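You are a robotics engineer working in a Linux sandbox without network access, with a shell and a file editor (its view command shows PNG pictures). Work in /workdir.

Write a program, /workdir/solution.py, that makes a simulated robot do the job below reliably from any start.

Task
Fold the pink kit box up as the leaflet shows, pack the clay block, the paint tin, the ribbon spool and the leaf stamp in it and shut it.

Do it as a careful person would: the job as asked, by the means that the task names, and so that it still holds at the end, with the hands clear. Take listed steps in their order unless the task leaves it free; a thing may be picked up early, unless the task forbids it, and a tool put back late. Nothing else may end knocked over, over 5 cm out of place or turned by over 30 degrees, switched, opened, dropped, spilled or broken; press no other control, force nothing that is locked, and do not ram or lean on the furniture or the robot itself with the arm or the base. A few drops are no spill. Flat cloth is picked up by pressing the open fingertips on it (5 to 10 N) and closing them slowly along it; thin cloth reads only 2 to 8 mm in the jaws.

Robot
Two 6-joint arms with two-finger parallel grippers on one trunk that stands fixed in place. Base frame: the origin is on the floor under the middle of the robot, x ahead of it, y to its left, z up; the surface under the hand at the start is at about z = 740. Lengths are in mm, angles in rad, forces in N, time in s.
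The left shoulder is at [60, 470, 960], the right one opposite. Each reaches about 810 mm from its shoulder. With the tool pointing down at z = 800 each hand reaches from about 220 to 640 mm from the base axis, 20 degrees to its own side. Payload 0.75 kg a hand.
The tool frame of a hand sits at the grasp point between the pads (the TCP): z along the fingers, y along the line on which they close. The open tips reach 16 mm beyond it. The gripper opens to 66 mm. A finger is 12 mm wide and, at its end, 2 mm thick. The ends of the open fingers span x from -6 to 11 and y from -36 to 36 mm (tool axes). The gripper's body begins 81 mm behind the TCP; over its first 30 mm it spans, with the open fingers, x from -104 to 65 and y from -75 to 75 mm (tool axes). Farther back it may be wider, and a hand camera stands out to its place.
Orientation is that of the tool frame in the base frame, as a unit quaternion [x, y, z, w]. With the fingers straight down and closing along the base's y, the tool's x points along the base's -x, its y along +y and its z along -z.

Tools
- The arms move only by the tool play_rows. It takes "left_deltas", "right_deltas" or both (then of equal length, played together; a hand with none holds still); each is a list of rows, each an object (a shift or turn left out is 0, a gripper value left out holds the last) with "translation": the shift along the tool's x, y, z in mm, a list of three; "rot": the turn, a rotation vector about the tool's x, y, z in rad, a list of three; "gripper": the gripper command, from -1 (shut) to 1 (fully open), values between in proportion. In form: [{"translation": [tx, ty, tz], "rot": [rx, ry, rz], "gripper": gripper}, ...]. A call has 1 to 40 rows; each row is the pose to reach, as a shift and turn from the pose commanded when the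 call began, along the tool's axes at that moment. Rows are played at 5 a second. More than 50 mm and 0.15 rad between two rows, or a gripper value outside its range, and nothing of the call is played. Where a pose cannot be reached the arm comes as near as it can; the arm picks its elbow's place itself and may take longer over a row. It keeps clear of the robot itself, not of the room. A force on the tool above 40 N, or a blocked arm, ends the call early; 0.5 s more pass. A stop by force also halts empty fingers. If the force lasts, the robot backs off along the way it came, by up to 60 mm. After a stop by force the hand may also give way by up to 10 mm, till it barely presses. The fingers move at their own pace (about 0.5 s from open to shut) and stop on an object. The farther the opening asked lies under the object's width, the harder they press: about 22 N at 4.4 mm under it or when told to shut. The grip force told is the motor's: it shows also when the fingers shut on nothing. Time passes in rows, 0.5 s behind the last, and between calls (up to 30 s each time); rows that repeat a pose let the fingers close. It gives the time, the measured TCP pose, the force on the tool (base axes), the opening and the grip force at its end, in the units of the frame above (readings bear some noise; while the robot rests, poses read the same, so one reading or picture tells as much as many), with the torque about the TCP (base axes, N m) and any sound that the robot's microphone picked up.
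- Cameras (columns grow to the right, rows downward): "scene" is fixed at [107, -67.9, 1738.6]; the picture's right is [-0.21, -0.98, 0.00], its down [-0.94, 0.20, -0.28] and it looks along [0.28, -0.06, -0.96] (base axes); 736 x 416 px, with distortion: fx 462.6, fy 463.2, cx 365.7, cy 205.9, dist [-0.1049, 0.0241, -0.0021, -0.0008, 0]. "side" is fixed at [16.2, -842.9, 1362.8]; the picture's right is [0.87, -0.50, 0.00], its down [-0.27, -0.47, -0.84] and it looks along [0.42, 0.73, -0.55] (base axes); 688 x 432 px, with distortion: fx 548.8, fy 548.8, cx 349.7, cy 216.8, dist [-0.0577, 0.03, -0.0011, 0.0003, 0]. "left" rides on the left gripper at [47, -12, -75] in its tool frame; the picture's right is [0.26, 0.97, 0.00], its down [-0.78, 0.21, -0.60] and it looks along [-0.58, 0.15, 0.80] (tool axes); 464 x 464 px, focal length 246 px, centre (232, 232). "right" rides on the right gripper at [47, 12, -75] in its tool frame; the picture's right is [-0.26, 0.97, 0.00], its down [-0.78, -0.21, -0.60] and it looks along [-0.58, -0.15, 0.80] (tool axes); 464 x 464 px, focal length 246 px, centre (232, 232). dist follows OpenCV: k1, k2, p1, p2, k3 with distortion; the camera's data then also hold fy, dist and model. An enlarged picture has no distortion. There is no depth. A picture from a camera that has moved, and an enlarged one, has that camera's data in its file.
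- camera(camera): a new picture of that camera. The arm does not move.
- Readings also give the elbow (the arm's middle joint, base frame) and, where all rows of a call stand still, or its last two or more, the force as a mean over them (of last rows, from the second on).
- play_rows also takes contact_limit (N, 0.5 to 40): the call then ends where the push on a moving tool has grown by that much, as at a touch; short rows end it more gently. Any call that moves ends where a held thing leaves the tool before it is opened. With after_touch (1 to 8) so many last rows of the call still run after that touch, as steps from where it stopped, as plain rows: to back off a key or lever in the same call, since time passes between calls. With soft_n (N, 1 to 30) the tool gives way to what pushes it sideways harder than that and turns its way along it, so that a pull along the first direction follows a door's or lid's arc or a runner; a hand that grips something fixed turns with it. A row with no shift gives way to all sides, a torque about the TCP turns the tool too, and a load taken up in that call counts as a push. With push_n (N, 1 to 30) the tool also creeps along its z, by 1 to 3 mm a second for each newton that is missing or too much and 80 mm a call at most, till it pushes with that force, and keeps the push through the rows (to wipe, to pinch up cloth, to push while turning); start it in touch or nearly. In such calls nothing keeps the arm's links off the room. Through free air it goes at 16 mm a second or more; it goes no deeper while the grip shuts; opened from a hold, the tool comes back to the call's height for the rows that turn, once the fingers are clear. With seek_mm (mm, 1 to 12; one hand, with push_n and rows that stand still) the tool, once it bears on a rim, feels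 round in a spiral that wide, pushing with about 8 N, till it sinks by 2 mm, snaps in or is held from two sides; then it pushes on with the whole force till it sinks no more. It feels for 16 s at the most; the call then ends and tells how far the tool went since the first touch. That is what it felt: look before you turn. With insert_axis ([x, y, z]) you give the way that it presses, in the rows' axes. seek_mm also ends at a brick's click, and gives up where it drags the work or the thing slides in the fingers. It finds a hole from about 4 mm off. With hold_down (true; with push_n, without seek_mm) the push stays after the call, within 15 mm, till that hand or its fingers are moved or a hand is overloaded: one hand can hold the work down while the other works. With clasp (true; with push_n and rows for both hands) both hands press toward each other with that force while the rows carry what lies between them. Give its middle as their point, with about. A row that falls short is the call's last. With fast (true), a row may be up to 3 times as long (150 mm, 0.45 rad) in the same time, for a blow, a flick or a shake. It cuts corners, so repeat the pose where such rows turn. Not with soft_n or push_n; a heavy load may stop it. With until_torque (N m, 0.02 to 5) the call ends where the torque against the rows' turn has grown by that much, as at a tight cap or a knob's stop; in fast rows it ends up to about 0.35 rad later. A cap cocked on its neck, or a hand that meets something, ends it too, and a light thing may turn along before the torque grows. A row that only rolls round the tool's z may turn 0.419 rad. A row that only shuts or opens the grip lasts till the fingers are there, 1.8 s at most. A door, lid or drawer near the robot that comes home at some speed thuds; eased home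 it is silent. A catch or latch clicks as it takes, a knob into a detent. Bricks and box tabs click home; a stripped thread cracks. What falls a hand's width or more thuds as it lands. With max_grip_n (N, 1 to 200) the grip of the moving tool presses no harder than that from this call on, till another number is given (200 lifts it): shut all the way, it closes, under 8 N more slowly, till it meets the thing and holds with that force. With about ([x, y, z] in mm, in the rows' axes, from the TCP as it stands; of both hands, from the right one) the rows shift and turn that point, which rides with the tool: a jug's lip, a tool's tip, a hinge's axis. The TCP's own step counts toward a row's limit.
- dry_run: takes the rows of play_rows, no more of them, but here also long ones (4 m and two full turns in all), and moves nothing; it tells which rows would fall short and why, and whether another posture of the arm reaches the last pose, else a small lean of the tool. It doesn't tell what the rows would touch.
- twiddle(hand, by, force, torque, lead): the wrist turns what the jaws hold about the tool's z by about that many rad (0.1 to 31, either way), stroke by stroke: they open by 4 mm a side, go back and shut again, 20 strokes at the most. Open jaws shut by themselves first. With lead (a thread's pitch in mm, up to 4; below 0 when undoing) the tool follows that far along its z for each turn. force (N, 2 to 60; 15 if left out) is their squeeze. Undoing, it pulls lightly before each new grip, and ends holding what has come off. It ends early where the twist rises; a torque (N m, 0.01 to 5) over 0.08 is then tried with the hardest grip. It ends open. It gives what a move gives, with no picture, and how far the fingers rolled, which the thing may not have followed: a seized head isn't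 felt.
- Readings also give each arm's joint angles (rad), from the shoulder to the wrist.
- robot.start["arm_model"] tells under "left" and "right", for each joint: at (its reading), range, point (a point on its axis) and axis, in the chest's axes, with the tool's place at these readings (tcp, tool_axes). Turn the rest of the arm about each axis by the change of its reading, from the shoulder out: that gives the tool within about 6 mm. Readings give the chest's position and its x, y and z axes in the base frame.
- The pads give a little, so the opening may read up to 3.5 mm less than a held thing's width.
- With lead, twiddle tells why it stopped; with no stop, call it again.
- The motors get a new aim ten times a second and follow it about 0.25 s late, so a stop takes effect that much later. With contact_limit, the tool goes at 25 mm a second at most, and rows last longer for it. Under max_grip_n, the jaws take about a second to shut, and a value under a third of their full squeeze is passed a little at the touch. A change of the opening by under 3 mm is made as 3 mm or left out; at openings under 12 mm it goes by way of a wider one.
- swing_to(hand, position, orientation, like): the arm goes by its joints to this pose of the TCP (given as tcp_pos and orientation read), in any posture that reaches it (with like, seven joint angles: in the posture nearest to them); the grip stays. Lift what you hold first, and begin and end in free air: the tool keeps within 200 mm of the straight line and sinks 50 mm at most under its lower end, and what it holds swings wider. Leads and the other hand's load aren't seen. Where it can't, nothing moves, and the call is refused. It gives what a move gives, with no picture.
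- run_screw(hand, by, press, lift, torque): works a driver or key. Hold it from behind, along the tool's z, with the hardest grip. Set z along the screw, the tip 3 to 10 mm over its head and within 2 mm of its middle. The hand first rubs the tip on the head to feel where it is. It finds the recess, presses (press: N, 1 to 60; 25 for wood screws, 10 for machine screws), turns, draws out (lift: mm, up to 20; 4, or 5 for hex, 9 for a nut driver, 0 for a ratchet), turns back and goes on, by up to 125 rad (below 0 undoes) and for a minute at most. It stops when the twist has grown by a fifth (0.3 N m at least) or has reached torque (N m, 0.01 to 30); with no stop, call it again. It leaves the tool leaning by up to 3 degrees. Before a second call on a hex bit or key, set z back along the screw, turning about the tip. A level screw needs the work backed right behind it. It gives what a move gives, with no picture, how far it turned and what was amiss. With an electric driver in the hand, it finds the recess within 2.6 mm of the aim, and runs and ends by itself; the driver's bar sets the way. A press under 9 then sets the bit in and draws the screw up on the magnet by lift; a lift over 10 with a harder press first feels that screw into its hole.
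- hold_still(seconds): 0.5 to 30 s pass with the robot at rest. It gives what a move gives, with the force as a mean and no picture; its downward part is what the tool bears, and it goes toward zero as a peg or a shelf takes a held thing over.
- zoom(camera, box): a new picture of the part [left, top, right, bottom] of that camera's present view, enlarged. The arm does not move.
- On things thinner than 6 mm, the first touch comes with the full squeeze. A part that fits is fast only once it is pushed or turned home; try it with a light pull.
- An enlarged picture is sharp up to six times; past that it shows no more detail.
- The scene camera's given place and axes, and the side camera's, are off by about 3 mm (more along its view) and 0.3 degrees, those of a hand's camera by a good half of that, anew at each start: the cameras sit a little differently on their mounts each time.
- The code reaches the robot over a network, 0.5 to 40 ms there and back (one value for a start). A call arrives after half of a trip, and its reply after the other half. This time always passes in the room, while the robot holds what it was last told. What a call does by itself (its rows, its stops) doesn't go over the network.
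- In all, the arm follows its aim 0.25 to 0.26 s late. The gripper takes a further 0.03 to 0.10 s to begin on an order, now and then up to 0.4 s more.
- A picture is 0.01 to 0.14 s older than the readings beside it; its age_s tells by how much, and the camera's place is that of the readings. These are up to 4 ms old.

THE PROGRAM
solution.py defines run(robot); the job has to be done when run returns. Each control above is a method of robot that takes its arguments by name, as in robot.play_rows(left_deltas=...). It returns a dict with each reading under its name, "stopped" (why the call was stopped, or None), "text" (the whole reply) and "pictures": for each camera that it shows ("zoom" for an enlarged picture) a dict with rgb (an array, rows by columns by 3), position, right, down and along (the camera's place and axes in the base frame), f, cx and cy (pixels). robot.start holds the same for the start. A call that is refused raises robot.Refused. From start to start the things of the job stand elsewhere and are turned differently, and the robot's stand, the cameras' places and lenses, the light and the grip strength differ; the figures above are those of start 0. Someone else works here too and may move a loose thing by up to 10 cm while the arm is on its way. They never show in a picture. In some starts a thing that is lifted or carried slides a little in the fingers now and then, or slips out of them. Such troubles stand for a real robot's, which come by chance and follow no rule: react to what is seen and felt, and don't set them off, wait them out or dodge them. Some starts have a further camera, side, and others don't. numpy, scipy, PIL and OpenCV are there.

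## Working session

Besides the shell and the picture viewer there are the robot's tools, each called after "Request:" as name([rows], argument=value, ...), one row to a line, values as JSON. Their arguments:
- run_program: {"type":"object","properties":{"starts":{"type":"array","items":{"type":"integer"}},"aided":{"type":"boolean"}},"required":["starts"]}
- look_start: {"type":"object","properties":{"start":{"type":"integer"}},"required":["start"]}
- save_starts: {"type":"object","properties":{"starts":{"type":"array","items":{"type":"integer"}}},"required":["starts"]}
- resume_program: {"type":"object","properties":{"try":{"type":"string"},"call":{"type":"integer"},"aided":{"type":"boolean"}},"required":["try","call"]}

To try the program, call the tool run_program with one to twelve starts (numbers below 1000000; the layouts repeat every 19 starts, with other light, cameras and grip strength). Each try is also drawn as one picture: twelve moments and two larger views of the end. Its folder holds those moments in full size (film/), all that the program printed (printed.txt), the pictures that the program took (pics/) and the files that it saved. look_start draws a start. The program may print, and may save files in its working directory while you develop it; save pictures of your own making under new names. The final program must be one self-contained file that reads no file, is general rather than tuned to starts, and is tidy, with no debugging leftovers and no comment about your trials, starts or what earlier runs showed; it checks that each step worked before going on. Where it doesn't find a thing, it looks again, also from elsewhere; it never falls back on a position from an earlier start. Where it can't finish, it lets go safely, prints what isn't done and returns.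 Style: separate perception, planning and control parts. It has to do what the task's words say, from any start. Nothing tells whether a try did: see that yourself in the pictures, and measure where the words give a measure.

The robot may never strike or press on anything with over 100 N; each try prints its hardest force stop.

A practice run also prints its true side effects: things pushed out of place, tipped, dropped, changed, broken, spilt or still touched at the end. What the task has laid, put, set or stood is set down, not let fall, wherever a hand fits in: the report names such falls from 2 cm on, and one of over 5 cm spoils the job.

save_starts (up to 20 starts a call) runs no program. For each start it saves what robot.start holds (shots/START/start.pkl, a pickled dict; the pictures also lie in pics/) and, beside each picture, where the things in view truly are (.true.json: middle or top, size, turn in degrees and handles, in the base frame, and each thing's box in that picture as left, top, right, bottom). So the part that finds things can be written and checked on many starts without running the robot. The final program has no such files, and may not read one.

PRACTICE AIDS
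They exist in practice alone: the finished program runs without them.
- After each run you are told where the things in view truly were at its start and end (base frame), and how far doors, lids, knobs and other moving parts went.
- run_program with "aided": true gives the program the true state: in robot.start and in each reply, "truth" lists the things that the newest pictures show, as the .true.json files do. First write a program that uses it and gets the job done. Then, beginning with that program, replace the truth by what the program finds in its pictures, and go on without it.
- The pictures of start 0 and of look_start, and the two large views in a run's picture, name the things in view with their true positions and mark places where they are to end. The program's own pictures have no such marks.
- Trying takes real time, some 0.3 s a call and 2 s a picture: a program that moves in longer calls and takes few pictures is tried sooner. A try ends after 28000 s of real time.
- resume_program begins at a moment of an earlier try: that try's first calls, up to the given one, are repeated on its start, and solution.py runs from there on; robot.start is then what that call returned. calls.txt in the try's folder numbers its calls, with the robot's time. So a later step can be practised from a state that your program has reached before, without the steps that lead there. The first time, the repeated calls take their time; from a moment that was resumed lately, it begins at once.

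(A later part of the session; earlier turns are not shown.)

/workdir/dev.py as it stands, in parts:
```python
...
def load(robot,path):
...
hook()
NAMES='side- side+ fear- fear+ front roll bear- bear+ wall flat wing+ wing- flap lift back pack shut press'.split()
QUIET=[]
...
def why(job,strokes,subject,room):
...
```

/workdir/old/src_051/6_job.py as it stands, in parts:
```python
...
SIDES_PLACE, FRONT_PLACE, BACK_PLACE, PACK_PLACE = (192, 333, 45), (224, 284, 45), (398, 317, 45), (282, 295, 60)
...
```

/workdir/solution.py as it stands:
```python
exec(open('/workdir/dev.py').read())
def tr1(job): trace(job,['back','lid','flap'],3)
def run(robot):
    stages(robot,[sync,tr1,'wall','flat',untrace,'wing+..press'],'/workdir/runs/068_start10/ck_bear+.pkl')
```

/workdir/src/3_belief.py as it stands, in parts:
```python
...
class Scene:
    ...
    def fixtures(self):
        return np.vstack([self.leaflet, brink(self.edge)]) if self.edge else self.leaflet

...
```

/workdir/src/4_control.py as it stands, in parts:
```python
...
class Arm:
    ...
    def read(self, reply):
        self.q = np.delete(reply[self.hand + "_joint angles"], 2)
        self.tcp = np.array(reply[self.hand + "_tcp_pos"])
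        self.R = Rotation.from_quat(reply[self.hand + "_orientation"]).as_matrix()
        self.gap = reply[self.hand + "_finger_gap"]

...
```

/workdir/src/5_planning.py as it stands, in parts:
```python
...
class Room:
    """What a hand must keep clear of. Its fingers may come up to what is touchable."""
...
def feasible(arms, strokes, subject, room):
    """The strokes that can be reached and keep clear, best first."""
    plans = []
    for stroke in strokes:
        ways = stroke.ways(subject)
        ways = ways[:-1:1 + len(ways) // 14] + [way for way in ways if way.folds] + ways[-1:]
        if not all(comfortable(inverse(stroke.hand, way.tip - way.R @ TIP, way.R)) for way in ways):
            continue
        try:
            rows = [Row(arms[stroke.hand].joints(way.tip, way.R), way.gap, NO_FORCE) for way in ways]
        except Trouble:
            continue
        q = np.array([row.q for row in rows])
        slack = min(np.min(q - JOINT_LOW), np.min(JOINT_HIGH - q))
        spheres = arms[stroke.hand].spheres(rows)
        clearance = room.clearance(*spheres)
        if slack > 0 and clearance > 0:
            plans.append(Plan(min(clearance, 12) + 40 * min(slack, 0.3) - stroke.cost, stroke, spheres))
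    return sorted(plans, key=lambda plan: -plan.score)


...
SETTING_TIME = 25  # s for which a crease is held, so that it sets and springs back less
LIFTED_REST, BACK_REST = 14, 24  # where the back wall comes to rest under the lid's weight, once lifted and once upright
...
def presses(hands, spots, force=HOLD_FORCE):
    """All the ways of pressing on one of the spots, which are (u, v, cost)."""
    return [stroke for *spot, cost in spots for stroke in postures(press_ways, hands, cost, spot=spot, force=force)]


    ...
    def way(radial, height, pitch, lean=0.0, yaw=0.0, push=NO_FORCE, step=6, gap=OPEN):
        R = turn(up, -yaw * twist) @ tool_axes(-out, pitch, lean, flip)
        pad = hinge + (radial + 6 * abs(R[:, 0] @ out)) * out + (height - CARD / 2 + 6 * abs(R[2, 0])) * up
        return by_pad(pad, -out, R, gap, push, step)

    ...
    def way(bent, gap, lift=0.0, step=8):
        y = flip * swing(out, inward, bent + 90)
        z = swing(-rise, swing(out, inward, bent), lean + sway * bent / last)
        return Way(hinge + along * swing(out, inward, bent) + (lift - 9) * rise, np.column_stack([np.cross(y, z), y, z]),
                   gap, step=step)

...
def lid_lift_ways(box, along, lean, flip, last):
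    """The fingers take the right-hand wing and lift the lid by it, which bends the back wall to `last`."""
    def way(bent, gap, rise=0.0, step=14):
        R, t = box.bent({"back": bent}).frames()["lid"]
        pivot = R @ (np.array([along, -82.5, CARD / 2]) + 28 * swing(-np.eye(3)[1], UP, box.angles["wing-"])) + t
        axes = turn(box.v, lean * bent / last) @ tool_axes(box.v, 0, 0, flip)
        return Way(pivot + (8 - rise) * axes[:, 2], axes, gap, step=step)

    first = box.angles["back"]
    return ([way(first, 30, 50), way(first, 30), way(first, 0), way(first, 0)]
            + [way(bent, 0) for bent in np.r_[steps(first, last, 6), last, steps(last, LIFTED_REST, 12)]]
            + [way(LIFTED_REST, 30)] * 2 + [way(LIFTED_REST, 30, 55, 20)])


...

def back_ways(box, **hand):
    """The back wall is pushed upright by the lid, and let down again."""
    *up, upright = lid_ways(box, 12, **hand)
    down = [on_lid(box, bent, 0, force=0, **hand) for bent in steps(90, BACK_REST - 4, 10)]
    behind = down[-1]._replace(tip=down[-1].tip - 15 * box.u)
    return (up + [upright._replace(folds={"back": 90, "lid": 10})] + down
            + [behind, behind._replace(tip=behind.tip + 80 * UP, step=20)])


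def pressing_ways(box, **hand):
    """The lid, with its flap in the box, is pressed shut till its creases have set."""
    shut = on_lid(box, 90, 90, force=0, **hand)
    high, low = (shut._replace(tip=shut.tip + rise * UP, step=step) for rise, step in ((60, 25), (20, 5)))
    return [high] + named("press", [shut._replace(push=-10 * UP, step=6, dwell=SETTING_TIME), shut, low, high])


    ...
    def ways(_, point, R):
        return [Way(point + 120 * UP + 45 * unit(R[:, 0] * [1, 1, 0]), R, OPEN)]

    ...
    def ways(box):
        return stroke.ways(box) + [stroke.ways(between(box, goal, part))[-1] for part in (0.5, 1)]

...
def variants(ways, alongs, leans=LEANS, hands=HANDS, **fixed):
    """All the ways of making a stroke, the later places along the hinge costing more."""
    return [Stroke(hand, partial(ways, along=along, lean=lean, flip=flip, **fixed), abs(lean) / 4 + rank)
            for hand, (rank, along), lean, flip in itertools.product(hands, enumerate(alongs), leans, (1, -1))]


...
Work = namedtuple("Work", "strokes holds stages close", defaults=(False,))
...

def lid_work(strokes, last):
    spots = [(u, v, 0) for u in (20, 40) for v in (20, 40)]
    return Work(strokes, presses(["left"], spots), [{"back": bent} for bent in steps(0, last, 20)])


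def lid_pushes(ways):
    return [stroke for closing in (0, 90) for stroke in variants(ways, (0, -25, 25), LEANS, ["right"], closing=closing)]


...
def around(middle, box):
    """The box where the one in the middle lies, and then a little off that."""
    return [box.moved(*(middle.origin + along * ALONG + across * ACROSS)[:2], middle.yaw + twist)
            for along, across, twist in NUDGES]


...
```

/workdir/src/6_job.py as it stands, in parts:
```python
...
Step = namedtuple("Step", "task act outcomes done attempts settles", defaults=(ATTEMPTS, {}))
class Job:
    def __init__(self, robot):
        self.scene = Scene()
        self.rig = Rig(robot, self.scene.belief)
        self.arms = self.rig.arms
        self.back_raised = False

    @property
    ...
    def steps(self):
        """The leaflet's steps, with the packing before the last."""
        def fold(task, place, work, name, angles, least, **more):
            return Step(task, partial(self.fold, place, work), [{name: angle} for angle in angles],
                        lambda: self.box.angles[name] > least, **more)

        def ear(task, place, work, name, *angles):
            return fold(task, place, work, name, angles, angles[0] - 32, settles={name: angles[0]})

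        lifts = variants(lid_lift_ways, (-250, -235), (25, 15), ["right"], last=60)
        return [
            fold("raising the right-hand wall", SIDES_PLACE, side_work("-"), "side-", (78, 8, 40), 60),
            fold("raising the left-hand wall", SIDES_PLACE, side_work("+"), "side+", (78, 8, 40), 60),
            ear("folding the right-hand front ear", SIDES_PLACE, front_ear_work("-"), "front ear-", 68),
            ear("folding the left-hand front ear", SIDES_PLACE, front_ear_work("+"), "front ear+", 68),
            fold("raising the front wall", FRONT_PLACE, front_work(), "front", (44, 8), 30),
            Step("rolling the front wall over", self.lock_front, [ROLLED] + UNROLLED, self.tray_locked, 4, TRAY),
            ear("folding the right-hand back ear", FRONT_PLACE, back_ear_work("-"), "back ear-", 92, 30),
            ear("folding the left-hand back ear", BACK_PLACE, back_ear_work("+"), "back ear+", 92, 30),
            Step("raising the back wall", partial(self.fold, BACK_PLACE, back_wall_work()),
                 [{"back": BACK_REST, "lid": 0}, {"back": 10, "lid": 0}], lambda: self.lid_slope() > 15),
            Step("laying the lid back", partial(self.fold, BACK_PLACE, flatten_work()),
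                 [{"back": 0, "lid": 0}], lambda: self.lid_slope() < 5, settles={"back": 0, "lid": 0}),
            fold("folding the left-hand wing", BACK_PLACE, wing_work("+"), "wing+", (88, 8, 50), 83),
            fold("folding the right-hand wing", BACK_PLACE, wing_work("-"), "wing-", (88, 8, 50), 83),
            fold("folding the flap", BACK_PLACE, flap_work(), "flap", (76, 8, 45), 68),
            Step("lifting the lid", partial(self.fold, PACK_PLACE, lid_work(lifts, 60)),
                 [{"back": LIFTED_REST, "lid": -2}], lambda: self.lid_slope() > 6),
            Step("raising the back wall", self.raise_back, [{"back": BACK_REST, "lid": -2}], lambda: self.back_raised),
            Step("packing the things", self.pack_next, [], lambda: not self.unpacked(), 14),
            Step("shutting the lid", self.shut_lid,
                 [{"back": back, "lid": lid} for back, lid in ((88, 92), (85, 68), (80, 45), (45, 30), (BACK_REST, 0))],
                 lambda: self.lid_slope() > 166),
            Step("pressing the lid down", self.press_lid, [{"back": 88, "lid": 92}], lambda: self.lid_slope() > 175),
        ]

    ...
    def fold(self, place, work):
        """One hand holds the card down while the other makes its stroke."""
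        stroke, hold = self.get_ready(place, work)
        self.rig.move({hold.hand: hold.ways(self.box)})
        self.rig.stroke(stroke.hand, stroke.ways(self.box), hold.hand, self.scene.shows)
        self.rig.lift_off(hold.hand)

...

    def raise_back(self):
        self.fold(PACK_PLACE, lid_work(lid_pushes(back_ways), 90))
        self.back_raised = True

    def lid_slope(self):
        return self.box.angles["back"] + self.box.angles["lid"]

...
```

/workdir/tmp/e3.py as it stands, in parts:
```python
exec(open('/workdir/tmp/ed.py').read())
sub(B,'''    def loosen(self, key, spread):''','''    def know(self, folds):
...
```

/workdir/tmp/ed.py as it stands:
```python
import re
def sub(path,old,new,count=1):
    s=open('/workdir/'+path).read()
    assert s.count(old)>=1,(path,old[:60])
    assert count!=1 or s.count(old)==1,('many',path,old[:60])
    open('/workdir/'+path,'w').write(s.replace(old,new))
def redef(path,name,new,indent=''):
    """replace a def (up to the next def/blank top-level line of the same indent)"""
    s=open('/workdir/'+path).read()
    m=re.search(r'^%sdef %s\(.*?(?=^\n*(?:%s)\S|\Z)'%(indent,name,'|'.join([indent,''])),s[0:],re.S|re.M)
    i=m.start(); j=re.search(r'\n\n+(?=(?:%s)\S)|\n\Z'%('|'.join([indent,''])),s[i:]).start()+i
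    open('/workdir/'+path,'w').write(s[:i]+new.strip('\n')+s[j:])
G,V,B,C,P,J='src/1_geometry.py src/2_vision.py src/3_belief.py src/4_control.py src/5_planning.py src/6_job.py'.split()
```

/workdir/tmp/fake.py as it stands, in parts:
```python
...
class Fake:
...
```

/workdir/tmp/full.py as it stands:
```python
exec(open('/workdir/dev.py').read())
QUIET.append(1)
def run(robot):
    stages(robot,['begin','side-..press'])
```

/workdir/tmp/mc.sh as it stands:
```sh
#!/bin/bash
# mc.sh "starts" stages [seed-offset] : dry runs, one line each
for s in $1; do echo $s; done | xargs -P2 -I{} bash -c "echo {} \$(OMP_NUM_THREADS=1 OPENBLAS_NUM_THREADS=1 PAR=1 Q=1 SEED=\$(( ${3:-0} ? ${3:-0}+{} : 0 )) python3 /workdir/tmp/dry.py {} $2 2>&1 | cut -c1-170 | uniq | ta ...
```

```bash
cd /workdir && cat > tmp/t_w2.py <<'EOF'
import sys,os; sys.path.insert(0,'/workdir/tmp'); os.chdir('/tmp')
from fake import Fake
exec(open('/workdir/dev.py').read())
job=load(Fake(2),'/workdir/runs/069_start10/ck_flap.pkl')
box=around(PACK_PLACE.box(job.scene.edge),job.box)[0]
for last in (60,75):
  print(last); why(job,variants(lid_lift_ways, (-250, -235,-220), (35,25, 15), ["right"], last=last),box,Room(job.scene.fixtures()))
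EOF
python3 tmp/t_w2.py; grep -n "cpu\|STAGE" runs/069_start10/printed.txt | cut -c1-60;  awk '/STAGE lift/,/ZZZ/' runs/069_start10/log.txt | grep "^#" | sed -n 1,16p | sed -E 's/front.*backE-=9[0-9]//' | cut -c1-250; grep -n '"wing' src/1_geometry.py
```

```text
60
right {'along': -250, 'lean': 35, 'flip': 1} slack -0.00 way13 q5 
right {'along': -250, 'lean': 35, 'flip': -1} slack 0.01 way13 q5 
right {'along': -250, 'lean': 25, 'flip': 1} slack 0.25 way13 q5 
right {'along': -250, 'lean': 25, 'flip': -1} slack 0.13 way13 q6 
right {'along': -250, 'lean': 15, 'flip': 1} slack 0.49 way13 q5 
right {'along': -250, 'lean': 15, 'flip': -1} slack 0.13 way13 q6 
right {'along': -235, 'lean': 35, 'flip': 1} slack -0.01 way13 q5 
right {'along': -235, 'lean': 35, 'flip': -1} slack 0.01 way13 q5 
right {'along': -235, 'lean': 25, 'flip': 1} slack 0.26 way13 q5 
right {'along': -235, 'lean': 25, 'flip': -1} slack 0.12 way12 q6 
right {'along': -235, 'lean': 15, 'flip': 1} slack 0.51 way13 q5 
right {'along': -235, 'lean': 15, 'flip': -1} slack 0.13 way13 q6 
right {'along': -220, 'lean': 35, 'flip': 1} slack -0.03 way13 q5 
right {'along': -220, 'lean': 35, 'flip': -1} slack -0.01 way13 q5 
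right {'along': -220, 'lean': 25, 'flip': 1} slack 0.26 way13 q5 
right {'along': -220, 'lean': 25, 'flip': -1} slack 0.12 way12 q6 
right {'along': -220, 'lean': 15, 'flip': 1} slack 0.47 way13 q2 
right {'along': -220, 'lean': 15, 'flip': -1} slack 0.12 way13 q6 
75
right {'along': -250, 'lean': 25, 'flip': 1} slack 0.00 way16 q5 
right {'along': -250, 'lean': 25, 'flip': -1} slack 0.04 way16 q5 
right {'along': -250, 'lean': 15, 'flip': 1} slack 0.33 way16 q5 
right {'along': -250, 'lean': 15, 'flip': -1} slack 0.13 way16 q6 
right {'along': -235, 'lean': 25, 'flip': 1} slack 0.02 way16 q5 
right {'along': -235, 'lean': 25, 'flip': -1} slack 0.06 way16 q5 
right {'along': -235, 'lean': 15, 'flip': 1} slack 0.36 way16 q5 
right {'along': -235, 'lean': 15, 'flip': -1} slack 0.12 way16 q6 
right {'along': -220, 'lean': 25, 'flip': 1} slack 0.02 way16 q3 
right {'along': -220, 'lean': 25, 'flip': -1} slack 0.08 way16 q5 
right {'along': -220, 'lean': 15, 'flip': 1} slack 0.33 way16 q2 
right {'along': -220, 'lean': 15, 'flip': -1} slack 0.12 way16 q6 
1:sync cpu1 #270 t=643 box [398.6 313.9] 45.9 err [ 7.8 -1.1
2:tr1 cpu0 #270 t=643 box [398.6 313.9] 45.9 err [ 7.8 -1.1 
4:wall cpu6 #330 t=721 box [407.4 304.6] 47.3 err [8.5 0.7 0
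5:flat cpu5 #360 t=803 box [405.1 305.3] 47.3 err [ 7.3 -0.4
6:untrace cpu0 #360 t=803 box [405.1 305.3] 47.3 err [ 7.3 -
7:wing+ cpu5 #375 t=839 box [404.7 307. ] 47.4 err [ 7.2 -0.
8:wing- cpu4 #390 t=873 box [404.5 307.7] 47.8 err [ 6.6 -0.
9:flap cpu3 #405 t=905 box [410.5 301.8] 50.1 err [ 6.7 -1.1
#406 left n=10 tip [498.  275.6] z75.4 miss [ 2.2  0.1 -2.6] gap 33.6 F-2,10,1 g0 side-=89 side+=89  backE+=93 front=89 top=88 inner=91 wing-=91 wing+=90 flap=75
#408 left n=16 tip [362.2 251.3] z26.8 miss [-0.8  1.4 -1.2] gap 8.7 F-3,-10,-3 g22 side-=89 side+=89  backE+=93 front=90 top=88 inner=92 wing-=91 wing+=90 flap=75
#409 left n=7 tip [362.1 252.1] z75.4 miss [ 0.5 -0.6  1.4] gap 33.6 F0,1,-4 g0 side-=89 side+=89  backE+=93 front=89 top=88 inner=92 back=2 wing-=91 wing+=90 flap=75
#410 left n=9 tip [439.7  27.8] z168.8 miss [ 0.6  1.3 -1.2] gap 65.5 F-1,-5,-1 g0 side-=89 side+=89  backE+=93 front=89 top=88 inner=92 back=2 wing-=91 wing+=90 flap=75
#412 left n=25 tip [312.  245.5] z64.7 miss [-0.4  0.3 -0.1] gap 0.0 F5,9,1 g17 side-=89 side+=89  backE+=93 front=89 top=88 inner=92 back=2 wing-=91 wing+=90 flap=75
#413 right n=11 tip [ 64.4 439.7] z73.6 miss [1.4 0.1 2.2] gap 30.0 F-6,2,2 g0 side-=89 side+=89  backE+=93 front=89 top=88 inner=92 back=2 wing-=91 wing+=90 flap=75
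#415 left n=9 tip [311.6 243.2] z1.5 miss [-2.5  1.8 -1.3] gap 0.0 F2,2,26 g18 side-=89 side+=89  backE+=93 front=89 top=88 inner=92 back=2 wing-=91 wing+=90 flap=75
#417 right n=47 tip [ 77.7 435.4] z114.5 miss [0.5 0.2 0.7] gap 30.0 F-1,-0,-4 g0 left n=47 tip [311.5 243.5] z1.6 miss [-2.3  1.5 -1.1] gap 0.0 F0,1,23 g18 side-=89 side+=89  backE+=93 front=89 top=88 inner=92 back=2 wing-=90 wing+=90 flap=75
#418 left n=11 tip [311.7 245.1] z74.1 miss [ 1.3 -0.9  0.1] gap 0.0 F0,0,-4 g17 side-=89 side+=89  backE+=93 front=89 top=88 inner=92 back=2 wing-=90 wing+=90 flap=75
#421 left n=25 tip [440.3  28.5] z170.9 miss [1.5 1.2 0.9] gap 65.5 F-1,-7,-0 g0 side-=89 side+=89  backE+=93 front=89 top=88 inner=92 back=6 wing-=90 wing+=90 flap=75
#422 right n=11 tip [-87.4 453. ] z242.0 miss [-1.5 -2.1  2. ] gap 66.1 F5,-3,1 g0 side-=89 side+=89  backE+=93 front=89 top=88 inner=92 back=6 wing-=90 wing+=90 flap=75
#424 left n=19 tip [297.2 273.7] z64.8 miss [ 0.6 -1.7 -0. ] gap 0.0 F5,8,3 g17 side-=89 side+=89  backE+=93 front=89 top=88 inner=92 back=6 wing-=90 wing+=90 flap=75
#425 right n=11 tip [ 69.5 438.9] z88.3 miss [2.3 1.2 1.6] gap 30.0 F-6,3,2 g0 side-=89 side+=89  backE+=93 front=89 top=88 inner=92 back=6 wing-=90 wing+=90 flap=75
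#427 left n=9 tip [296.3 268.8] z1.7 miss [-3.6  1.3 -1.1] gap 0.0 F0,0,25 g17 side-=89 side+=89  backE+=93 front=89 top=88 inner=92 back=6 wing-=90 wing+=90 flap=75
#429 right n=45 tip [ 77.1 436.9] z114.2 miss [1.4 0.6 2.5] gap 30.2 F-1,-0,-3 g0 left n=45 tip [296.1 268.9] z1.8 miss [-3.7  1.1 -1. ] gap 0.0 F1,2,22 g18 side-=89 side+=89  backE+=93 front=89 top=88 inner=92 back=6 wing-=90 wing+=90 flap=75
#430 left n=11 tip [294.6 268.2] z74.6 miss [-1.5 -0.6  0.6] gap 0.0 F1,-0,-4 g17 side-=89 side+=89  backE+=93 front=89 top=88 inner=92 back=6 wing-=90 wing+=90 flap=75
188:        ("wing", "lid", (-226, 82.5), (0, 1), [(-146, 82.5), (-147, 91), (-152, 99), (-162, 108), (-176, 117),
```

```bash
cd /workdir && grep -h "^lift cpu\|^back cpu" runs/06[78]_start*/log.txt | grep -o "^[a-z]*\|back=[-0-9/]*\|lid=[-0-9/]*" | tr '\n' ' '; cat > tmp/e1.py <<'EOF'
exec(open('/workdir/tmp/ed.py').read())
sub(P,'''    return ([way(first, 30, 50), way(first, 30), way(first, 0), way(first, 0)]
            + [way(bent, 0) for bent in np.r_[steps(first, last, 6), last, steps(last, LIFTED_REST, 12)]]
''','''    return ([way(first, 30, 50), way(first, 30), way(first, 0)] + [way(bent, 0) for bent in np.r_[first, steps(first, last, 6)]]
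            + [way(last, 0)._replace(dwell=SETTING_TIME)] + [way(bent, 0) for bent in steps(last, LIFTED_REST, 12)]
''')
s=open(P).read(); i=s.index('def back_ways('); j=s.index('def pressing_ways('); open(P,'w').write(s[:i]+s[j:])
sub(P,'''def lid_work(strokes, last):
    spots = [(u, v, 0) for u in (20, 40) for v in (20, 40)]
    return Work(strokes, presses(["left"], spots), [{"back": bent} for bent in steps(0, last, 20)])
''','''def lift_work(last=68):
    spots = [(u, v, 0) for u in (20, 40) for v in (20, 40)]
    return Work(variants(lid_lift_ways, (-250, -235), (25, 18), ["right"], last=last), presses(["left"], spots),
                [{"back": bent} for bent in steps(0, last, 20)])
''')
sub(P,'if way.folds] + ways[-1:]','if way.folds or way.dwell] + ways[-1:]')
sub(J,'''        lifts = variants(lid_lift_ways, (-250, -235), (25, 15), ["right"], last=60)
''','')
sub(J,'''            Step("lifting the lid", partial(self.fold, PACK_PLACE, lid_work(lifts, 60)),
                 [{"back": LIFTED_REST, "lid": -2}], lambda: self.lid_slope() > 6),
            Step("raising the back wall", self.raise_back, [{"back": BACK_REST, "lid": -2}], lambda: self.back_raised),
''','''            Step("lifting the lid", partial(self.fold, PACK_PLACE, lift_work()),
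                 [{"back": LIFTED_REST, "lid": -2}], lambda: self.lid_slope() > 8),
''')
sub(J,'''    def raise_back(self):
        self.fold(PACK_PLACE, lid_work(lid_pushes(back_ways), 90))
        self.back_raised = True

''','')
sub(J,'''        self.back_raised = False
''','')
sub('dev.py','lift back pack','lift pack')
EOF
python3 tmp/e1.py; tmp/mc.sh "14 15 16 17" side-..press 100
```

```text
lift back=12/12 back back=22/24 lift back=12/13 back back=21/24 lift back=14/12 back back=22/24 lift back=11/13 back back=22/24 lift back=13/13 back back=20/22 lid=1/-2 lift back=15/12 lid=-4/-2 back back=21/24 lid=1/-3 lift back=12/12 lid=-2/-2 back back=22/23 lift back=11/13 back back=20/22 lift back=12/13 back back=22/24 lift back=14/13 lid=-3/-2 back back=22/24 lid=0/-3 lift back=14/12 back back=19/21 lid=2/-1 lift back=13/13 lid=-3/-2 back back=20/23 lid=1/-3 lift back=11/13 back back=22/24 14 finished|
15 finished|
16 finished|
17 finished|
```

```bash
cd /workdir && cp tmp/full.py solution.py && cp -r src old/src_070
```

```text
(no output)
```

Request:
run_program(starts=[7,14,15,16,17,18], aided=true)

```text
start 7: the program ran to its end; ended at 1121 s after 459 calls; force stops 2, the hardest at 40 N; side effects: none; picture: runs/070_start7/film.png
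truly, at the start (base frame, mm): pink kit box middle [286.0, -116.0, 741.0], turned 118.0 degrees; clay block middle [396.0, 90.0, 749.0], turned -16.0 degrees; pink kit box inside top [285.0, -117.0, 743.0], turned 118.0 degrees; paint tin middle [514.0, -10.0, 749.0], turned -152.0 degrees; ribbon spool middle [568.0, -139.0, 749.0], turned -172.0 degrees; leaf stamp middle [624.0, -59.0, 749.0], turned -100.0 degrees; pink kit box left side middle [338.0, -214.0, 741.0], turned to 0.0 degrees (shut 90.0, open 0.0); pink kit box left front ear middle [442.0, -159.0, 741.0], turned to -0.0 degrees (shut 90.0, open 0.0); pink kit box left back ear middle [236.0, -268.0, 741.0], turned to 0.0 degrees (shut 90.0, open 0.0); pink kit box front wall middle [389.0, -62.0, 741.0], turned to -0.0 degrees (shut 90.0, open 0.0); pink kit box wall top middle [413.0, -49.0, 741.0], turned to -0.0 degrees (shut 90.0, open 0.0); leaflet middle [577.0, -365.0, 873.0], turned -131.0 degrees; pink kit box inner wall middle [437.0, -37.0, 741.0], turned to 0.0 degrees (shut 90.0, open 0.0); pink kit box back wall middle [184.0, -170.0, 741.0], turned to -0.0 degrees (shut 90.0, open 0.0); pink kit box right side middle [235.0, -18.0, 741.0], turned to 0.0 degrees (shut 90.0, open 0.0); pink kit box right front ear middle [339.0, 37.0, 741.0], turned to -0.0 degrees (shut 90.0, open 0.0)
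truly, at the end (base frame, mm): pink kit box middle [418.0, -7.0, 741.0], turned 156.0 degrees; clay block middle [399.0, 26.0, 752.0], turned -24.0 degrees; pink kit box inside top [418.0, -9.0, 743.0], turned 156.0 degrees; paint tin middle [430.0, -57.0, 752.0], turned 124.0 degrees; ribbon spool middle [371.0, -38.0, 752.0], turned 105.0 degrees; leaf stamp middle [480.0, 9.0, 752.0], turned -91.0 degrees; pink kit box right front ear middle [402.0, 97.0, 766.0], turned to 89.6 degrees (shut 90.0, open 0.0); pink kit box wall top middle [455.0, 74.0, 790.0], turned to 86.8 degrees (shut 90.0, open 0.0); pink kit box front wall middle [456.0, 77.0, 766.0], turned to 89.4 degrees (shut 90.0, open 0.0); pink kit box inner wall middle [453.0, 70.0, 766.0], turned to 92.3 degrees (shut 90.0, open 0.0); pink kit box lid flap middle [451.0, 66.0, 770.0], turned to 87.3 degrees (shut 90.0, open 0.0); pink kit box right side middle [339.0, 29.0, 766.0], turned to 89.6 degrees (shut 90.0, open 0.0); pink kit box right lid wing middle [342.0, 23.0, 771.0], turned to 88.3 degrees (shut 90.0, open 0.0); pink kit box left front ear middle [507.0, 50.0, 766.0], turned to 89.6 degrees (shut 90.0, open 0.0); pink kit box lid middle [416.0, -13.0, 789.0], turned to 92.3 degrees (shut 90.0, open 0.0); leaflet middle [577.0, -365.0, 873.0], turned -131.0 degrees
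truly, parts that move: pink kit box left side turns from 90 (shut) to 0 (open) degrees: 0 at the start, 0 to 134.5 on the way, 89.6 at the end; pink kit box left front ear turns from 90 (shut) to 0 (open) degrees: -0 at the start, -0.9 to 92.1 on the way, 89.6 at the end; pink kit box left back ear turns from 90 (shut) to 0 (open) degrees: 0 at the start, -0.9 to 172 on the way, 92.8 at the end; pink kit box front wall turns from 90 (shut) to 0 (open) degrees: -0 at the start, -0.1 to 91.2 on the way, 89.4 at the end; pink kit box wall top turns from 90 (shut) to 0 (open) degrees: -0 at the start, -0 to 98.3 on the way, 86.8 at the end; pink kit box inner wall turns from 90 (shut) to 0 (open) degrees: 0 at the start, 0 to 108 on the way, 92.3 at the end; pink kit box back wall turns from 90 (shut) to 0 (open) degrees: -0 at the start, -1.3 to 84.2 on the way, 12.8 at the end; pink kit box right side turns from 90 (shut) to 0 (open) degrees: 0 at the start, 0 to 130.3 on the way, 89.6 at the end
raising the back wall: a move ended early: stopped in row 12 (left hand): the force on the tool passed its limit at 40 N (the readings are from after the stop); the commanded pose is now the measured one
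raising the back wall: a move ended early: stopped in row 4 (left hand): the force on the tool passed its limit at 40 N (the readings are from after the stop); the commanded pose is now the measured one
finished

start 14: the program ran to its end; ended at 1075 s after 446 calls; force stops 2, the hardest at 40 N; side effects: none; picture: runs/070_start14/film.png
truly, at the start (base frame, mm): pink kit box middle [335.0, -131.0, 741.0], turned 154.0 degrees; clay block middle [422.0, 85.0, 749.0], turned -31.0 degrees; pink kit box inside top [334.0, -133.0, 743.0], turned 154.0 degrees; paint tin middle [572.0, 9.0, 749.0], turned -131.0 degrees; ribbon spool middle [588.0, -178.0, 749.0], turned -137.0 degrees; leaf stamp middle [607.0, -87.0, 749.0], turned -132.0 degrees; pink kit box left back ear middle [385.0, -283.0, 741.0], turned to 0.0 degrees (shut 90.0, open 0.0); pink kit box back wall middle [285.0, -236.0, 741.0], turned to -0.0 degrees (shut 90.0, open 0.0); pink kit box left side middle [435.0, -179.0, 741.0], turned to 0.0 degrees (shut 90.0, open 0.0); pink kit box left lid wing middle [326.0, -382.0, 741.0], turned to 0.0 degrees (shut 90.0, open 0.0); pink kit box lid middle [237.0, -335.0, 741.0], turned to 0.0 degrees (shut 90.0, open 0.0); pink kit box right back ear middle [185.0, -187.0, 741.0], turned to 0.0 degrees (shut 90.0, open 0.0); pink kit box right side middle [235.0, -83.0, 741.0], turned to 0.0 degrees (shut 90.0, open 0.0); pink kit box front wall middle [385.0, -27.0, 741.0], turned to -0.0 degrees (shut 90.0, open 0.0); pink kit box left front ear middle [485.0, -73.0, 741.0], turned to -0.0 degrees (shut 90.0, open 0.0); pink kit box right front ear middle [286.0, 23.0, 741.0], turned to -0.0 degrees (shut 90.0,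 open 0.0)
truly, at the end (base frame, mm): pink kit box middle [425.0, -13.0, 741.0], turned 160.0 degrees; clay block middle [376.0, -32.0, 752.0], turned 159.0 degrees; pink kit box inside top [425.0, -14.0, 743.0], turned 160.0 degrees; paint tin middle [457.0, -3.0, 752.0], turned -121.0 degrees; ribbon spool middle [400.0, 34.0, 752.0], turned -97.0 degrees; leaf stamp middle [449.0, -67.0, 752.0], turned 159.0 degrees; leaflet middle [427.0, -505.0, 873.0], turned -132.0 degrees; pink kit box right front ear middle [402.0, 90.0, 766.0], turned to 89.6 degrees (shut 90.0, open 0.0); pink kit box wall top middle [456.0, 70.0, 790.0], turned to 88.3 degrees (shut 90.0, open 0.0); pink kit box front wall middle [457.0, 73.0, 766.0], turned to 89.4 degrees (shut 90.0, open 0.0); pink kit box inner wall middle [455.0, 67.0, 766.0], turned to 90.8 degrees (shut 90.0, open 0.0); pink kit box lid flap middle [453.0, 62.0, 768.0], turned to 86.6 degrees (shut 90.0, open 0.0); pink kit box right side middle [344.0, 18.0, 766.0], turned to 89.6 degrees (shut 90.0, open 0.0); pink kit box right lid wing middle [347.0, 12.0, 770.0], turned to 89.3 degrees (shut 90.0, open 0.0); pink kit box left front ear middle [510.0, 50.0, 766.0], turned to 89.6 degrees (shut 90.0, open 0.0); pink kit box lid middle [423.0, -19.0, 788.0], turned to 93.1 degrees (shut 90.0, open 0.0)
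truly, parts that move: pink kit box left back ear turns from 90 (shut) to 0 (open) degrees: 0 at the start, -12.7 to 172 on the way, 93.1 at the end; pink kit box back wall turns from 90 (shut) to 0 (open) degrees: -0 at the start, -0.5 to 77.2 on the way, 19.7 at the end; pink kit box left side turns from 90 (shut) to 0 (open) degrees: 0 at the start, 0 to 140.7 on the way, 89.6 at the end; pink kit box left lid wing turns from 90 (shut) to 0 (open) degrees: 0 at the start, 0 to 172 on the way, 89.8 at the end; pink kit box lid turns from 90 (shut) to 0 (open) degrees: 0 at the start, -1.9 to 93.1 on the way, 93.1 at the end; pink kit box right back ear turns from 90 (shut) to 0 (open) degrees: 0 at the start, 0 to 172 on the way, 92.6 at the end; pink kit box right side turns from 90 (shut) to 0 (open) degrees: 0 at the start, 0 to 132.3 on the way, 89.6 at the end; pink kit box front wall turns from 90 (shut) to 0 (open) degrees: -0 at the start, -0.1 to 90.8 on the way, 89.4 at the end
raising the back wall: a move ended early: stopped in row 3 (left hand): the force on the tool passed its limit at 40 N (the readings are from after the stop); the commanded pose is now the measured one
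raising the back wall: a move ended early: stopped in row 9 (right hand): the force on the tool passed its limit at 40 N (the readings are from after the stop); the commanded pose is now the measured one
finished

start 15: the program ran to its end; ended at 1238 s after 503 calls; force stops 2, the hardest at 40 N; side effects: none; picture: runs/070_start15/film.png
truly, at the start (base frame, mm): pink kit box middle [298.0, -178.0, 741.0], turned 130.0 degrees; clay block middle [453.0, 88.0, 749.0], turned -30.0 degrees; pink kit box inside top [297.0, -179.0, 743.0], turned 130.0 degrees; paint tin middle [520.0, -39.0, 749.0], turned -118.0 degrees; ribbon spool middle [544.0, -165.0, 749.0], turned -140.0 degrees; leaf stamp middle [602.0, -116.0, 749.0], turned -89.0 degrees; pink kit box right front ear middle [317.0, -17.0, 741.0], turned to -0.0 degrees (shut 90.0, open 0.0); pink kit box inner wall middle [428.0, -68.0, 741.0], turned to 0.0 degrees (shut 90.0, open 0.0); pink kit box wall top middle [408.0, -85.0, 741.0], turned to -0.0 degrees (shut 90.0, open 0.0); pink kit box front wall middle [387.0, -103.0, 741.0], turned to -0.0 degrees (shut 90.0, open 0.0); pink kit box right side middle [227.0, -93.0, 741.0], turned to 0.0 degrees (shut 90.0, open 0.0); pink kit box left side middle [369.0, -262.0, 741.0], turned to 0.0 degrees (shut 90.0, open 0.0); pink kit box left back ear middle [281.0, -336.0, 741.0], turned to 0.0 degrees (shut 90.0, open 0.0); leaflet middle [540.0, -408.0, 873.0], turned -134.0 degrees; pink kit box back wall middle [210.0, -252.0, 741.0], turned to -0.0 degrees (shut 90.0, open 0.0); pink kit box left front ear middle [459.0, -187.0, 741.0], turned to -0.0 degrees (shut 90.0, open 0.0)
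truly, at the end (base frame, mm): pink kit box middle [416.0, -17.0, 741.0], turned 156.0 degrees; clay block middle [394.0, 19.0, 752.0], turned 157.0 degrees; pink kit box inside top [415.0, -18.0, 743.0], turned 156.0 degrees; paint tin middle [428.0, -70.0, 752.0], turned -115.0 degrees; ribbon spool middle [465.0, -15.0, 752.0], turned -134.0 degrees; leaf stamp middle [359.0, -47.0, 752.0], turned 7.0 degrees; pink kit box right front ear middle [400.0, 87.0, 766.0], turned to 89.6 degrees (shut 90.0, open 0.0); pink kit box wall top middle [452.0, 64.0, 790.0], turned to 87.8 degrees (shut 90.0, open 0.0); pink kit box front wall middle [454.0, 67.0, 766.0], turned to 89.4 degrees (shut 90.0, open 0.0); pink kit box lid flap middle [449.0, 56.0, 771.0], turned to 87.5 degrees (shut 90.0, open 0.0); pink kit box inner wall middle [451.0, 60.0, 766.0], turned to 91.3 degrees (shut 90.0, open 0.0); pink kit box right side middle [337.0, 19.0, 766.0], turned to 89.6 degrees (shut 90.0, open 0.0); pink kit box right lid wing middle [339.0, 13.0, 771.0], turned to 88.7 degrees (shut 90.0, open 0.0); leaflet middle [540.0, -408.0, 873.0], turned -134.0 degrees; pink kit box left front ear middle [505.0, 40.0, 766.0], turned to 89.6 degrees (shut 90.0, open 0.0); pink kit box lid middle [413.0, -23.0, 790.0], turned to 92.1 degrees (shut 90.0, open 0.0)
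truly, parts that move: pink kit box right front ear turns from 90 (shut) to 0 (open) degrees: -0 at the start, -0.3 to 93.1 on the way, 89.6 at the end; pink kit box inner wall turns from 90 (shut) to 0 (open) degrees: 0 at the start, 0 to 108.3 on the way, 91.3 at the end; pink kit box wall top turns from 90 (shut) to 0 (open) degrees: -0 at the start, -0 to 98.4 on the way, 87.8 at the end; pink kit box front wall turns from 90 (shut) to 0 (open) degrees: -0 at the start, -0.1 to 91.5 on the way, 89.4 at the end; pink kit box right side turns from 90 (shut) to 0 (open) degrees: 0 at the start, 0 to 131.7 on the way, 89.6 at the end; pink kit box left side turns from 90 (shut) to 0 (open) degrees: 0 at the start, 0 to 134.7 on the way, 89.6 at the end; pink kit box left back ear turns from 90 (shut) to 0 (open) degrees: 0 at the start, -1.4 to 172 on the way, 92.6 at the end; pink kit box back wall turns from 90 (shut) to 0 (open) degrees: -0 at the start, -0.4 to 83.7 on the way, 16 at the end
raising the back wall: a move ended early: stopped in row 12 (left hand): the force on the tool passed its limit at 40 N (the readings are from after the stop); the commanded pose is now the measured one
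raising the back wall: a move ended early: stopped in row 10 (left hand): the force on the tool passed its limit at 40 N (the readings are from after the stop); the commanded pose is now the measured one
finished

start 16: the program ran to its end; ended at 1020 s after 416 calls; force stops 0; side effects: none; picture: runs/070_start16/film.png
truly, at the start (base frame, mm): pink kit box middle [309.0, -204.0, 741.0], turned 131.0 degrees; clay block middle [487.0, 81.0, 749.0], turned -64.0 degrees; pink kit box inside top [307.0, -205.0, 743.0], turned 131.0 degrees; paint tin middle [394.0, 52.0, 749.0], turned -143.0 degrees; ribbon spool middle [626.0, -131.0, 749.0], turned -157.0 degrees; leaf stamp middle [559.0, -26.0, 749.0], turned -139.0 degrees; pink kit box front wall middle [396.0, -127.0, 741.0], turned to -0.0 degrees (shut 90.0, open 0.0); pink kit box left side middle [382.0, -287.0, 741.0], turned to 0.0 degrees (shut 90.0, open 0.0); pink kit box left front ear middle [470.0, -209.0, 741.0], turned to -0.0 degrees (shut 90.0, open 0.0); pink kit box wall top middle [416.0, -109.0, 741.0], turned to -0.0 degrees (shut 90.0, open 0.0); pink kit box inner wall middle [436.0, -91.0, 741.0], turned to 0.0 degrees (shut 90.0, open 0.0); pink kit box right side middle [235.0, -121.0, 741.0], turned to 0.0 degrees (shut 90.0, open 0.0); pink kit box back wall middle [222.0, -280.0, 741.0], turned to -0.0 degrees (shut 90.0, open 0.0); pink kit box right front ear middle [324.0, -43.0, 741.0], turned to -0.0 degrees (shut 90.0, open 0.0); leaflet middle [517.0, -418.0, 873.0], turned -139.0 degrees; pink kit box left back ear middle [296.0, -363.0, 741.0], turned to 0.0 degrees (shut 90.0, open 0.0)
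truly, at the end (base frame, mm): pink kit box middle [414.0, -11.0, 741.0], turned 155.0 degrees; clay block middle [394.0, 24.0, 752.0], turned -26.0 degrees; pink kit box inside top [413.0, -13.0, 743.0], turned 155.0 degrees; paint tin middle [424.0, -62.0, 752.0], turned 163.0 degrees; ribbon spool middle [463.0, -3.0, 752.0], turned 178.0 degrees; leaf stamp middle [362.0, -44.0, 752.0], turned -115.0 degrees; pink kit box right front ear middle [399.0, 93.0, 766.0], turned to 89.6 degrees (shut 90.0, open 0.0); pink kit box wall top middle [451.0, 69.0, 790.0], turned to 81.1 degrees (shut 90.0, open 0.0); pink kit box front wall middle [452.0, 72.0, 766.0], turned to 89.5 degrees (shut 90.0, open 0.0); pink kit box lid flap middle [448.0, 62.0, 772.0], turned to 87.9 degrees (shut 90.0, open 0.0); pink kit box inner wall middle [449.0, 66.0, 767.0], turned to 98.0 degrees (shut 90.0, open 0.0); leaflet middle [517.0, -418.0, 873.0], turned -139.0 degrees; pink kit box right side middle [335.0, 25.0, 766.0], turned to 89.5 degrees (shut 90.0, open 0.0); pink kit box right lid wing middle [338.0, 20.0, 772.0], turned to 88.8 degrees (shut 90.0, open 0.0); pink kit box left front ear middle [503.0, 45.0, 766.0], turned to 89.6 degrees (shut 90.0, open 0.0); pink kit box lid middle [411.0, -18.0, 791.0], turned to 91.6 degrees (shut 90.0, open 0.0)
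truly, parts that move: pink kit box front wall turns from 90 (shut) to 0 (open) degrees: -0 at the start, -0.1 to 91.3 on the way, 89.5 at the end; pink kit box left side turns from 90 (shut) to 0 (open) degrees: 0 at the start, 0 to 140.3 on the way, 89.5 at the end; pink kit box left front ear turns from 90 (shut) to 0 (open) degrees: -0 at the start, -12.1 to 93 on the way, 89.6 at the end; pink kit box wall top turns from 90 (shut) to 0 (open) degrees: -0 at the start, -0 to 98.3 on the way, 81.1 at the end; pink kit box inner wall turns from 90 (shut) to 0 (open) degrees: 0 at the start, 0 to 108 on the way, 98 at the end; pink kit box right side turns from 90 (shut) to 0 (open) degrees: 0 at the start, 0 to 131.5 on the way, 89.5 at the end; pink kit box back wall turns from 90 (shut) to 0 (open) degrees: -0 at the start, -1.1 to 82.2 on the way, 13.7 at the end; pink kit box right front ear turns from 90 (shut) to 0 (open) degrees: -0 at the start, -0.2 to 92.7 on the way, 89.6 at the end
finished

start 17: the program ran to its end; ended at 751 s after 322 calls; force stops 4, the hardest at 40 N; side effects: none; picture: runs/070_start17/film.png
truly, at the start (base frame, mm): pink kit box middle [326.0, -152.0, 741.0], turned 142.0 degrees; clay block middle [421.0, 78.0, 749.0], turned -35.0 degrees; pink kit box inside top [325.0, -153.0, 743.0], turned 142.0 degrees; paint tin middle [561.0, 27.0, 749.0], turned -145.0 degrees; ribbon spool middle [585.0, -162.0, 749.0], turned -117.0 degrees; leaf stamp middle [570.0, -77.0, 749.0], turned -128.0 degrees; pink kit box left side middle [413.0, -221.0, 741.0], turned to 0.0 degrees (shut 90.0, open 0.0); pink kit box left back ear middle [341.0, -311.0, 741.0], turned to 0.0 degrees (shut 90.0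, open 0.0); pink kit box back wall middle [254.0, -243.0, 741.0], turned to -0.0 degrees (shut 90.0, open 0.0); pink kit box right front ear middle [312.0, 9.0, 741.0], turned to -0.0 degrees (shut 90.0, open 0.0); pink kit box left front ear middle [485.0, -129.0, 741.0], turned to -0.0 degrees (shut 90.0, open 0.0); pink kit box front wall middle [398.0, -61.0, 741.0], turned to -0.0 degrees (shut 90.0, open 0.0); leaflet middle [397.0, -459.0, 873.0], turned -134.0 degrees; pink kit box inner wall middle [431.0, -19.0, 741.0], turned to 0.0 degrees (shut 90.0, open 0.0); pink kit box wall top middle [415.0, -40.0, 741.0], turned to -0.0 degrees (shut 90.0, open 0.0); pink kit box right side middle [239.0, -84.0, 741.0], turned to 0.0 degrees (shut 90.0, open 0.0)
truly, at the end (base frame, mm): pink kit box middle [502.0, 81.0, 741.0], turned 136.0 degrees; clay block middle [543.0, 251.0, 749.0], turned -156.0 degrees; pink kit box inside top [501.0, 79.0, 743.0], turned 136.0 degrees; paint tin middle [609.0, 171.0, 749.0], turned -116.0 degrees; ribbon spool middle [585.0, -162.0, 749.0], turned -117.0 degrees; leaf stamp middle [529.0, -208.0, 749.0], turned 142.0 degrees; leaflet middle [397.0, -459.0, 873.0], turned -134.0 degrees; pink kit box right side middle [439.0, 140.0, 766.0], turned to 88.9 degrees (shut 90.0, open 0.0); pink kit box right front ear middle [521.0, 184.0, 766.0], turned to 89.6 degrees (shut 90.0, open 0.0); pink kit box right back ear middle [399.0, 59.0, 766.0], turned to 92.4 degrees (shut 90.0, open 0.0); pink kit box wall top middle [563.0, 145.0, 790.0], turned to 84.2 degrees (shut 90.0, open 0.0); pink kit box inner wall middle [560.0, 142.0, 767.0], turned to 94.9 degrees (shut 90.0, open 0.0); pink kit box front wall middle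 [565.0, 147.0, 766.0], turned to 89.4 degrees (shut 90.0, open 0.0); pink kit box lid flap middle [273.0, -160.0, 742.0], turned to -0.6 degrees (shut 90.0, open 0.0); pink kit box back wall middle [422.0, -3.0, 742.0], turned to 0.0 degrees (shut 90.0, open 0.0); pink kit box left front ear middle [605.0, 105.0, 766.0], turned to 89.6 degrees (shut 90.0, open 0.0)
truly, parts that move: pink kit box left side turns from 90 (shut) to 0 (open) degrees: 0 at the start, 0 to 136.2 on the way, 88.9 at the end; pink kit box left back ear turns from 90 (shut) to 0 (open) degrees: 0 at the start, -4.3 to 172 on the way, 93 at the end; pink kit box back wall turns from 90 (shut) to 0 (open) degrees: -0 at the start, -0.6 to 0.5 on the way, 0 at the end; pink kit box right front ear turns from 90 (shut) to 0 (open) degrees: -0 at the start, -0.1 to 92.7 on the way, 89.6 at the end; pink kit box left front ear turns from 90 (shut) to 0 (open) degrees: -0 at the start, -4.3 to 92.6 on the way, 89.6 at the end; pink kit box front wall turns from 90 (shut) to 0 (open) degrees: -0 at the start, -0.1 to 91.4 on the way, 89.4 at the end; pink kit box inner wall turns from 90 (shut) to 0 (open) degrees: 0 at the start, 0 to 107.6 on the way, 94.9 at the end; pink kit box wall top turns from 90 (shut) to 0 (open) degrees: -0 at the start, -0 to 98.2 on the way, 84.2 at the end
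raising the back wall: a move ended early: stopped in row 10 (left hand): the force on the tool passed its limit at 40 N (the readings are from after the stop); the commanded pose is now the measured one
raising the back wall: a move ended early: stopped in row 12 (left hand): the force on the tool passed its limit at 40 N (the readings are from after the stop); the commanded pose is now the measured one
raising the back wall: a move ended early: stopped in row 10 (right hand): the force on the tool passed its limit at 40 N (the readings are from after the stop); the commanded pose is now the measured one
raising the back wall: a move ended early: stopped in row 12 (left hand): the force on the tool passed its limit at 40 N (the readings are from after the stop); the commanded pose is now the measured one
raising the back wall did not work
FAILED in wall #322 t=751 box [408.2 293. ] 46.6 err [-6.2  0.4  0.6] back=-2/0

start 18: the program ran to its end; ended at 1038 s after 419 calls; force stops 1, the hardest at 40 N; side effects: none; picture: runs/070_start18/film.png
truly, at the start (base frame, mm): pink kit box middle [294.0, -118.0, 741.0], turned 127.0 degrees; clay block middle [414.0, 124.0, 749.0], turned -49.0 degrees; pink kit box inside top [293.0, -119.0, 743.0], turned 127.0 degrees; paint tin middle [538.0, 64.0, 749.0], turned -100.0 degrees; ribbon spool middle [563.0, -230.0, 749.0], turned -136.0 degrees; leaf stamp middle [589.0, -88.0, 749.0], turned -91.0 degrees; leaflet middle [400.0, -481.0, 873.0], turned -150.0 degrees; pink kit box right front ear middle [320.0, 41.0, 741.0], turned to -0.0 degrees (shut 90.0, open 0.0); pink kit box right side middle [227.0, -30.0, 741.0], turned to 0.0 degrees (shut 90.0, open 0.0); pink kit box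 front wall middle [386.0, -47.0, 741.0], turned to -0.0 degrees (shut 90.0, open 0.0); pink kit box wall top middle [408.0, -31.0, 741.0], turned to -0.0 degrees (shut 90.0, open 0.0); pink kit box inner wall middle [429.0, -14.0, 741.0], turned to 0.0 degrees (shut 90.0, open 0.0); pink kit box left back ear middle [270.0, -275.0, 741.0], turned to 0.0 degrees (shut 90.0, open 0.0); pink kit box left lid wing middle [173.0, -337.0, 741.0], turned to 0.0 degrees (shut 90.0, open 0.0); pink kit box left side middle [361.0, -206.0, 741.0], turned to 0.0 degrees (shut 90.0, open 0.0); pink kit box left front ear middle [455.0, -134.0, 741.0], turned to -0.0 degrees (shut 90.0, open 0.0)
truly, at the end (base frame, mm): pink kit box middle [419.0, -13.0, 741.0], turned 158.0 degrees; clay block middle [391.0, 20.0, 752.0], turned 159.0 degrees; pink kit box inside top [419.0, -15.0, 743.0], turned 158.0 degrees; paint tin middle [432.0, -62.0, 752.0], turned -122.0 degrees; ribbon spool middle [371.0, -48.0, 752.0], turned -98.0 degrees; leaf stamp middle [468.0, -5.0, 752.0], turned -82.0 degrees; leaflet middle [400.0, -481.0, 873.0], turned -150.0 degrees; pink kit box right front ear middle [398.0, 90.0, 766.0], turned to 89.6 degrees (shut 90.0, open 0.0); pink kit box wall top middle [452.0, 69.0, 790.0], turned to 83.1 degrees (shut 90.0, open 0.0); pink kit box front wall middle [453.0, 72.0, 766.0], turned to 89.4 degrees (shut 90.0, open 0.0); pink kit box lid flap middle [449.0, 61.0, 772.0], turned to 87.9 degrees (shut 90.0, open 0.0); pink kit box inner wall middle [450.0, 66.0, 767.0], turned to 96.0 degrees (shut 90.0, open 0.0); pink kit box right side middle [339.0, 19.0, 766.0], turned to 89.5 degrees (shut 90.0, open 0.0); pink kit box right lid wing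 middle [341.0, 14.0, 772.0], turned to 88.8 degrees (shut 90.0, open 0.0); pink kit box left front ear middle [505.0, 48.0, 766.0], turned to 89.6 degrees (shut 90.0, open 0.0); pink kit box lid middle [417.0, -20.0, 791.0], turned to 91.6 degrees (shut 90.0, open 0.0)
truly, parts that move: pink kit box right front ear turns from 90 (shut) to 0 (open) degrees: -0 at the start, -0 to 91.1 on the way, 89.6 at the end; pink kit box right side turns from 90 (shut) to 0 (open) degrees: 0 at the start, 0 to 131.9 on the way, 89.5 at the end; pink kit box front wall turns from 90 (shut) to 0 (open) degrees: -0 at the start, -0.1 to 90.8 on the way, 89.4 at the end; pink kit box wall top turns from 90 (shut) to 0 (open) degrees: -0 at the start, -0 to 98.3 on the way, 83.1 at the end; pink kit box inner wall turns from 90 (shut) to 0 (open) degrees: 0 at the start, 0 to 106.2 on the way, 96 at the end; pink kit box left back ear turns from 90 (shut) to 0 (open) degrees: 0 at the start, -1 to 172 on the way, 92.9 at the end; pink kit box left lid wing turns from 90 (shut) to 0 (open) degrees: 0 at the start, 0 to 172 on the way, 89.9 at the end; pink kit box left side turns from 90 (shut) to 0 (open) degrees: 0 at the start, 0 to 134.6 on the way, 89.6 at the end
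raising the back wall: a move ended early: stopped in row 10 (left hand): the force on the tool passed its limit at 40 N (the readings are from after the stop); the commanded pose is now the measured one
finished
```

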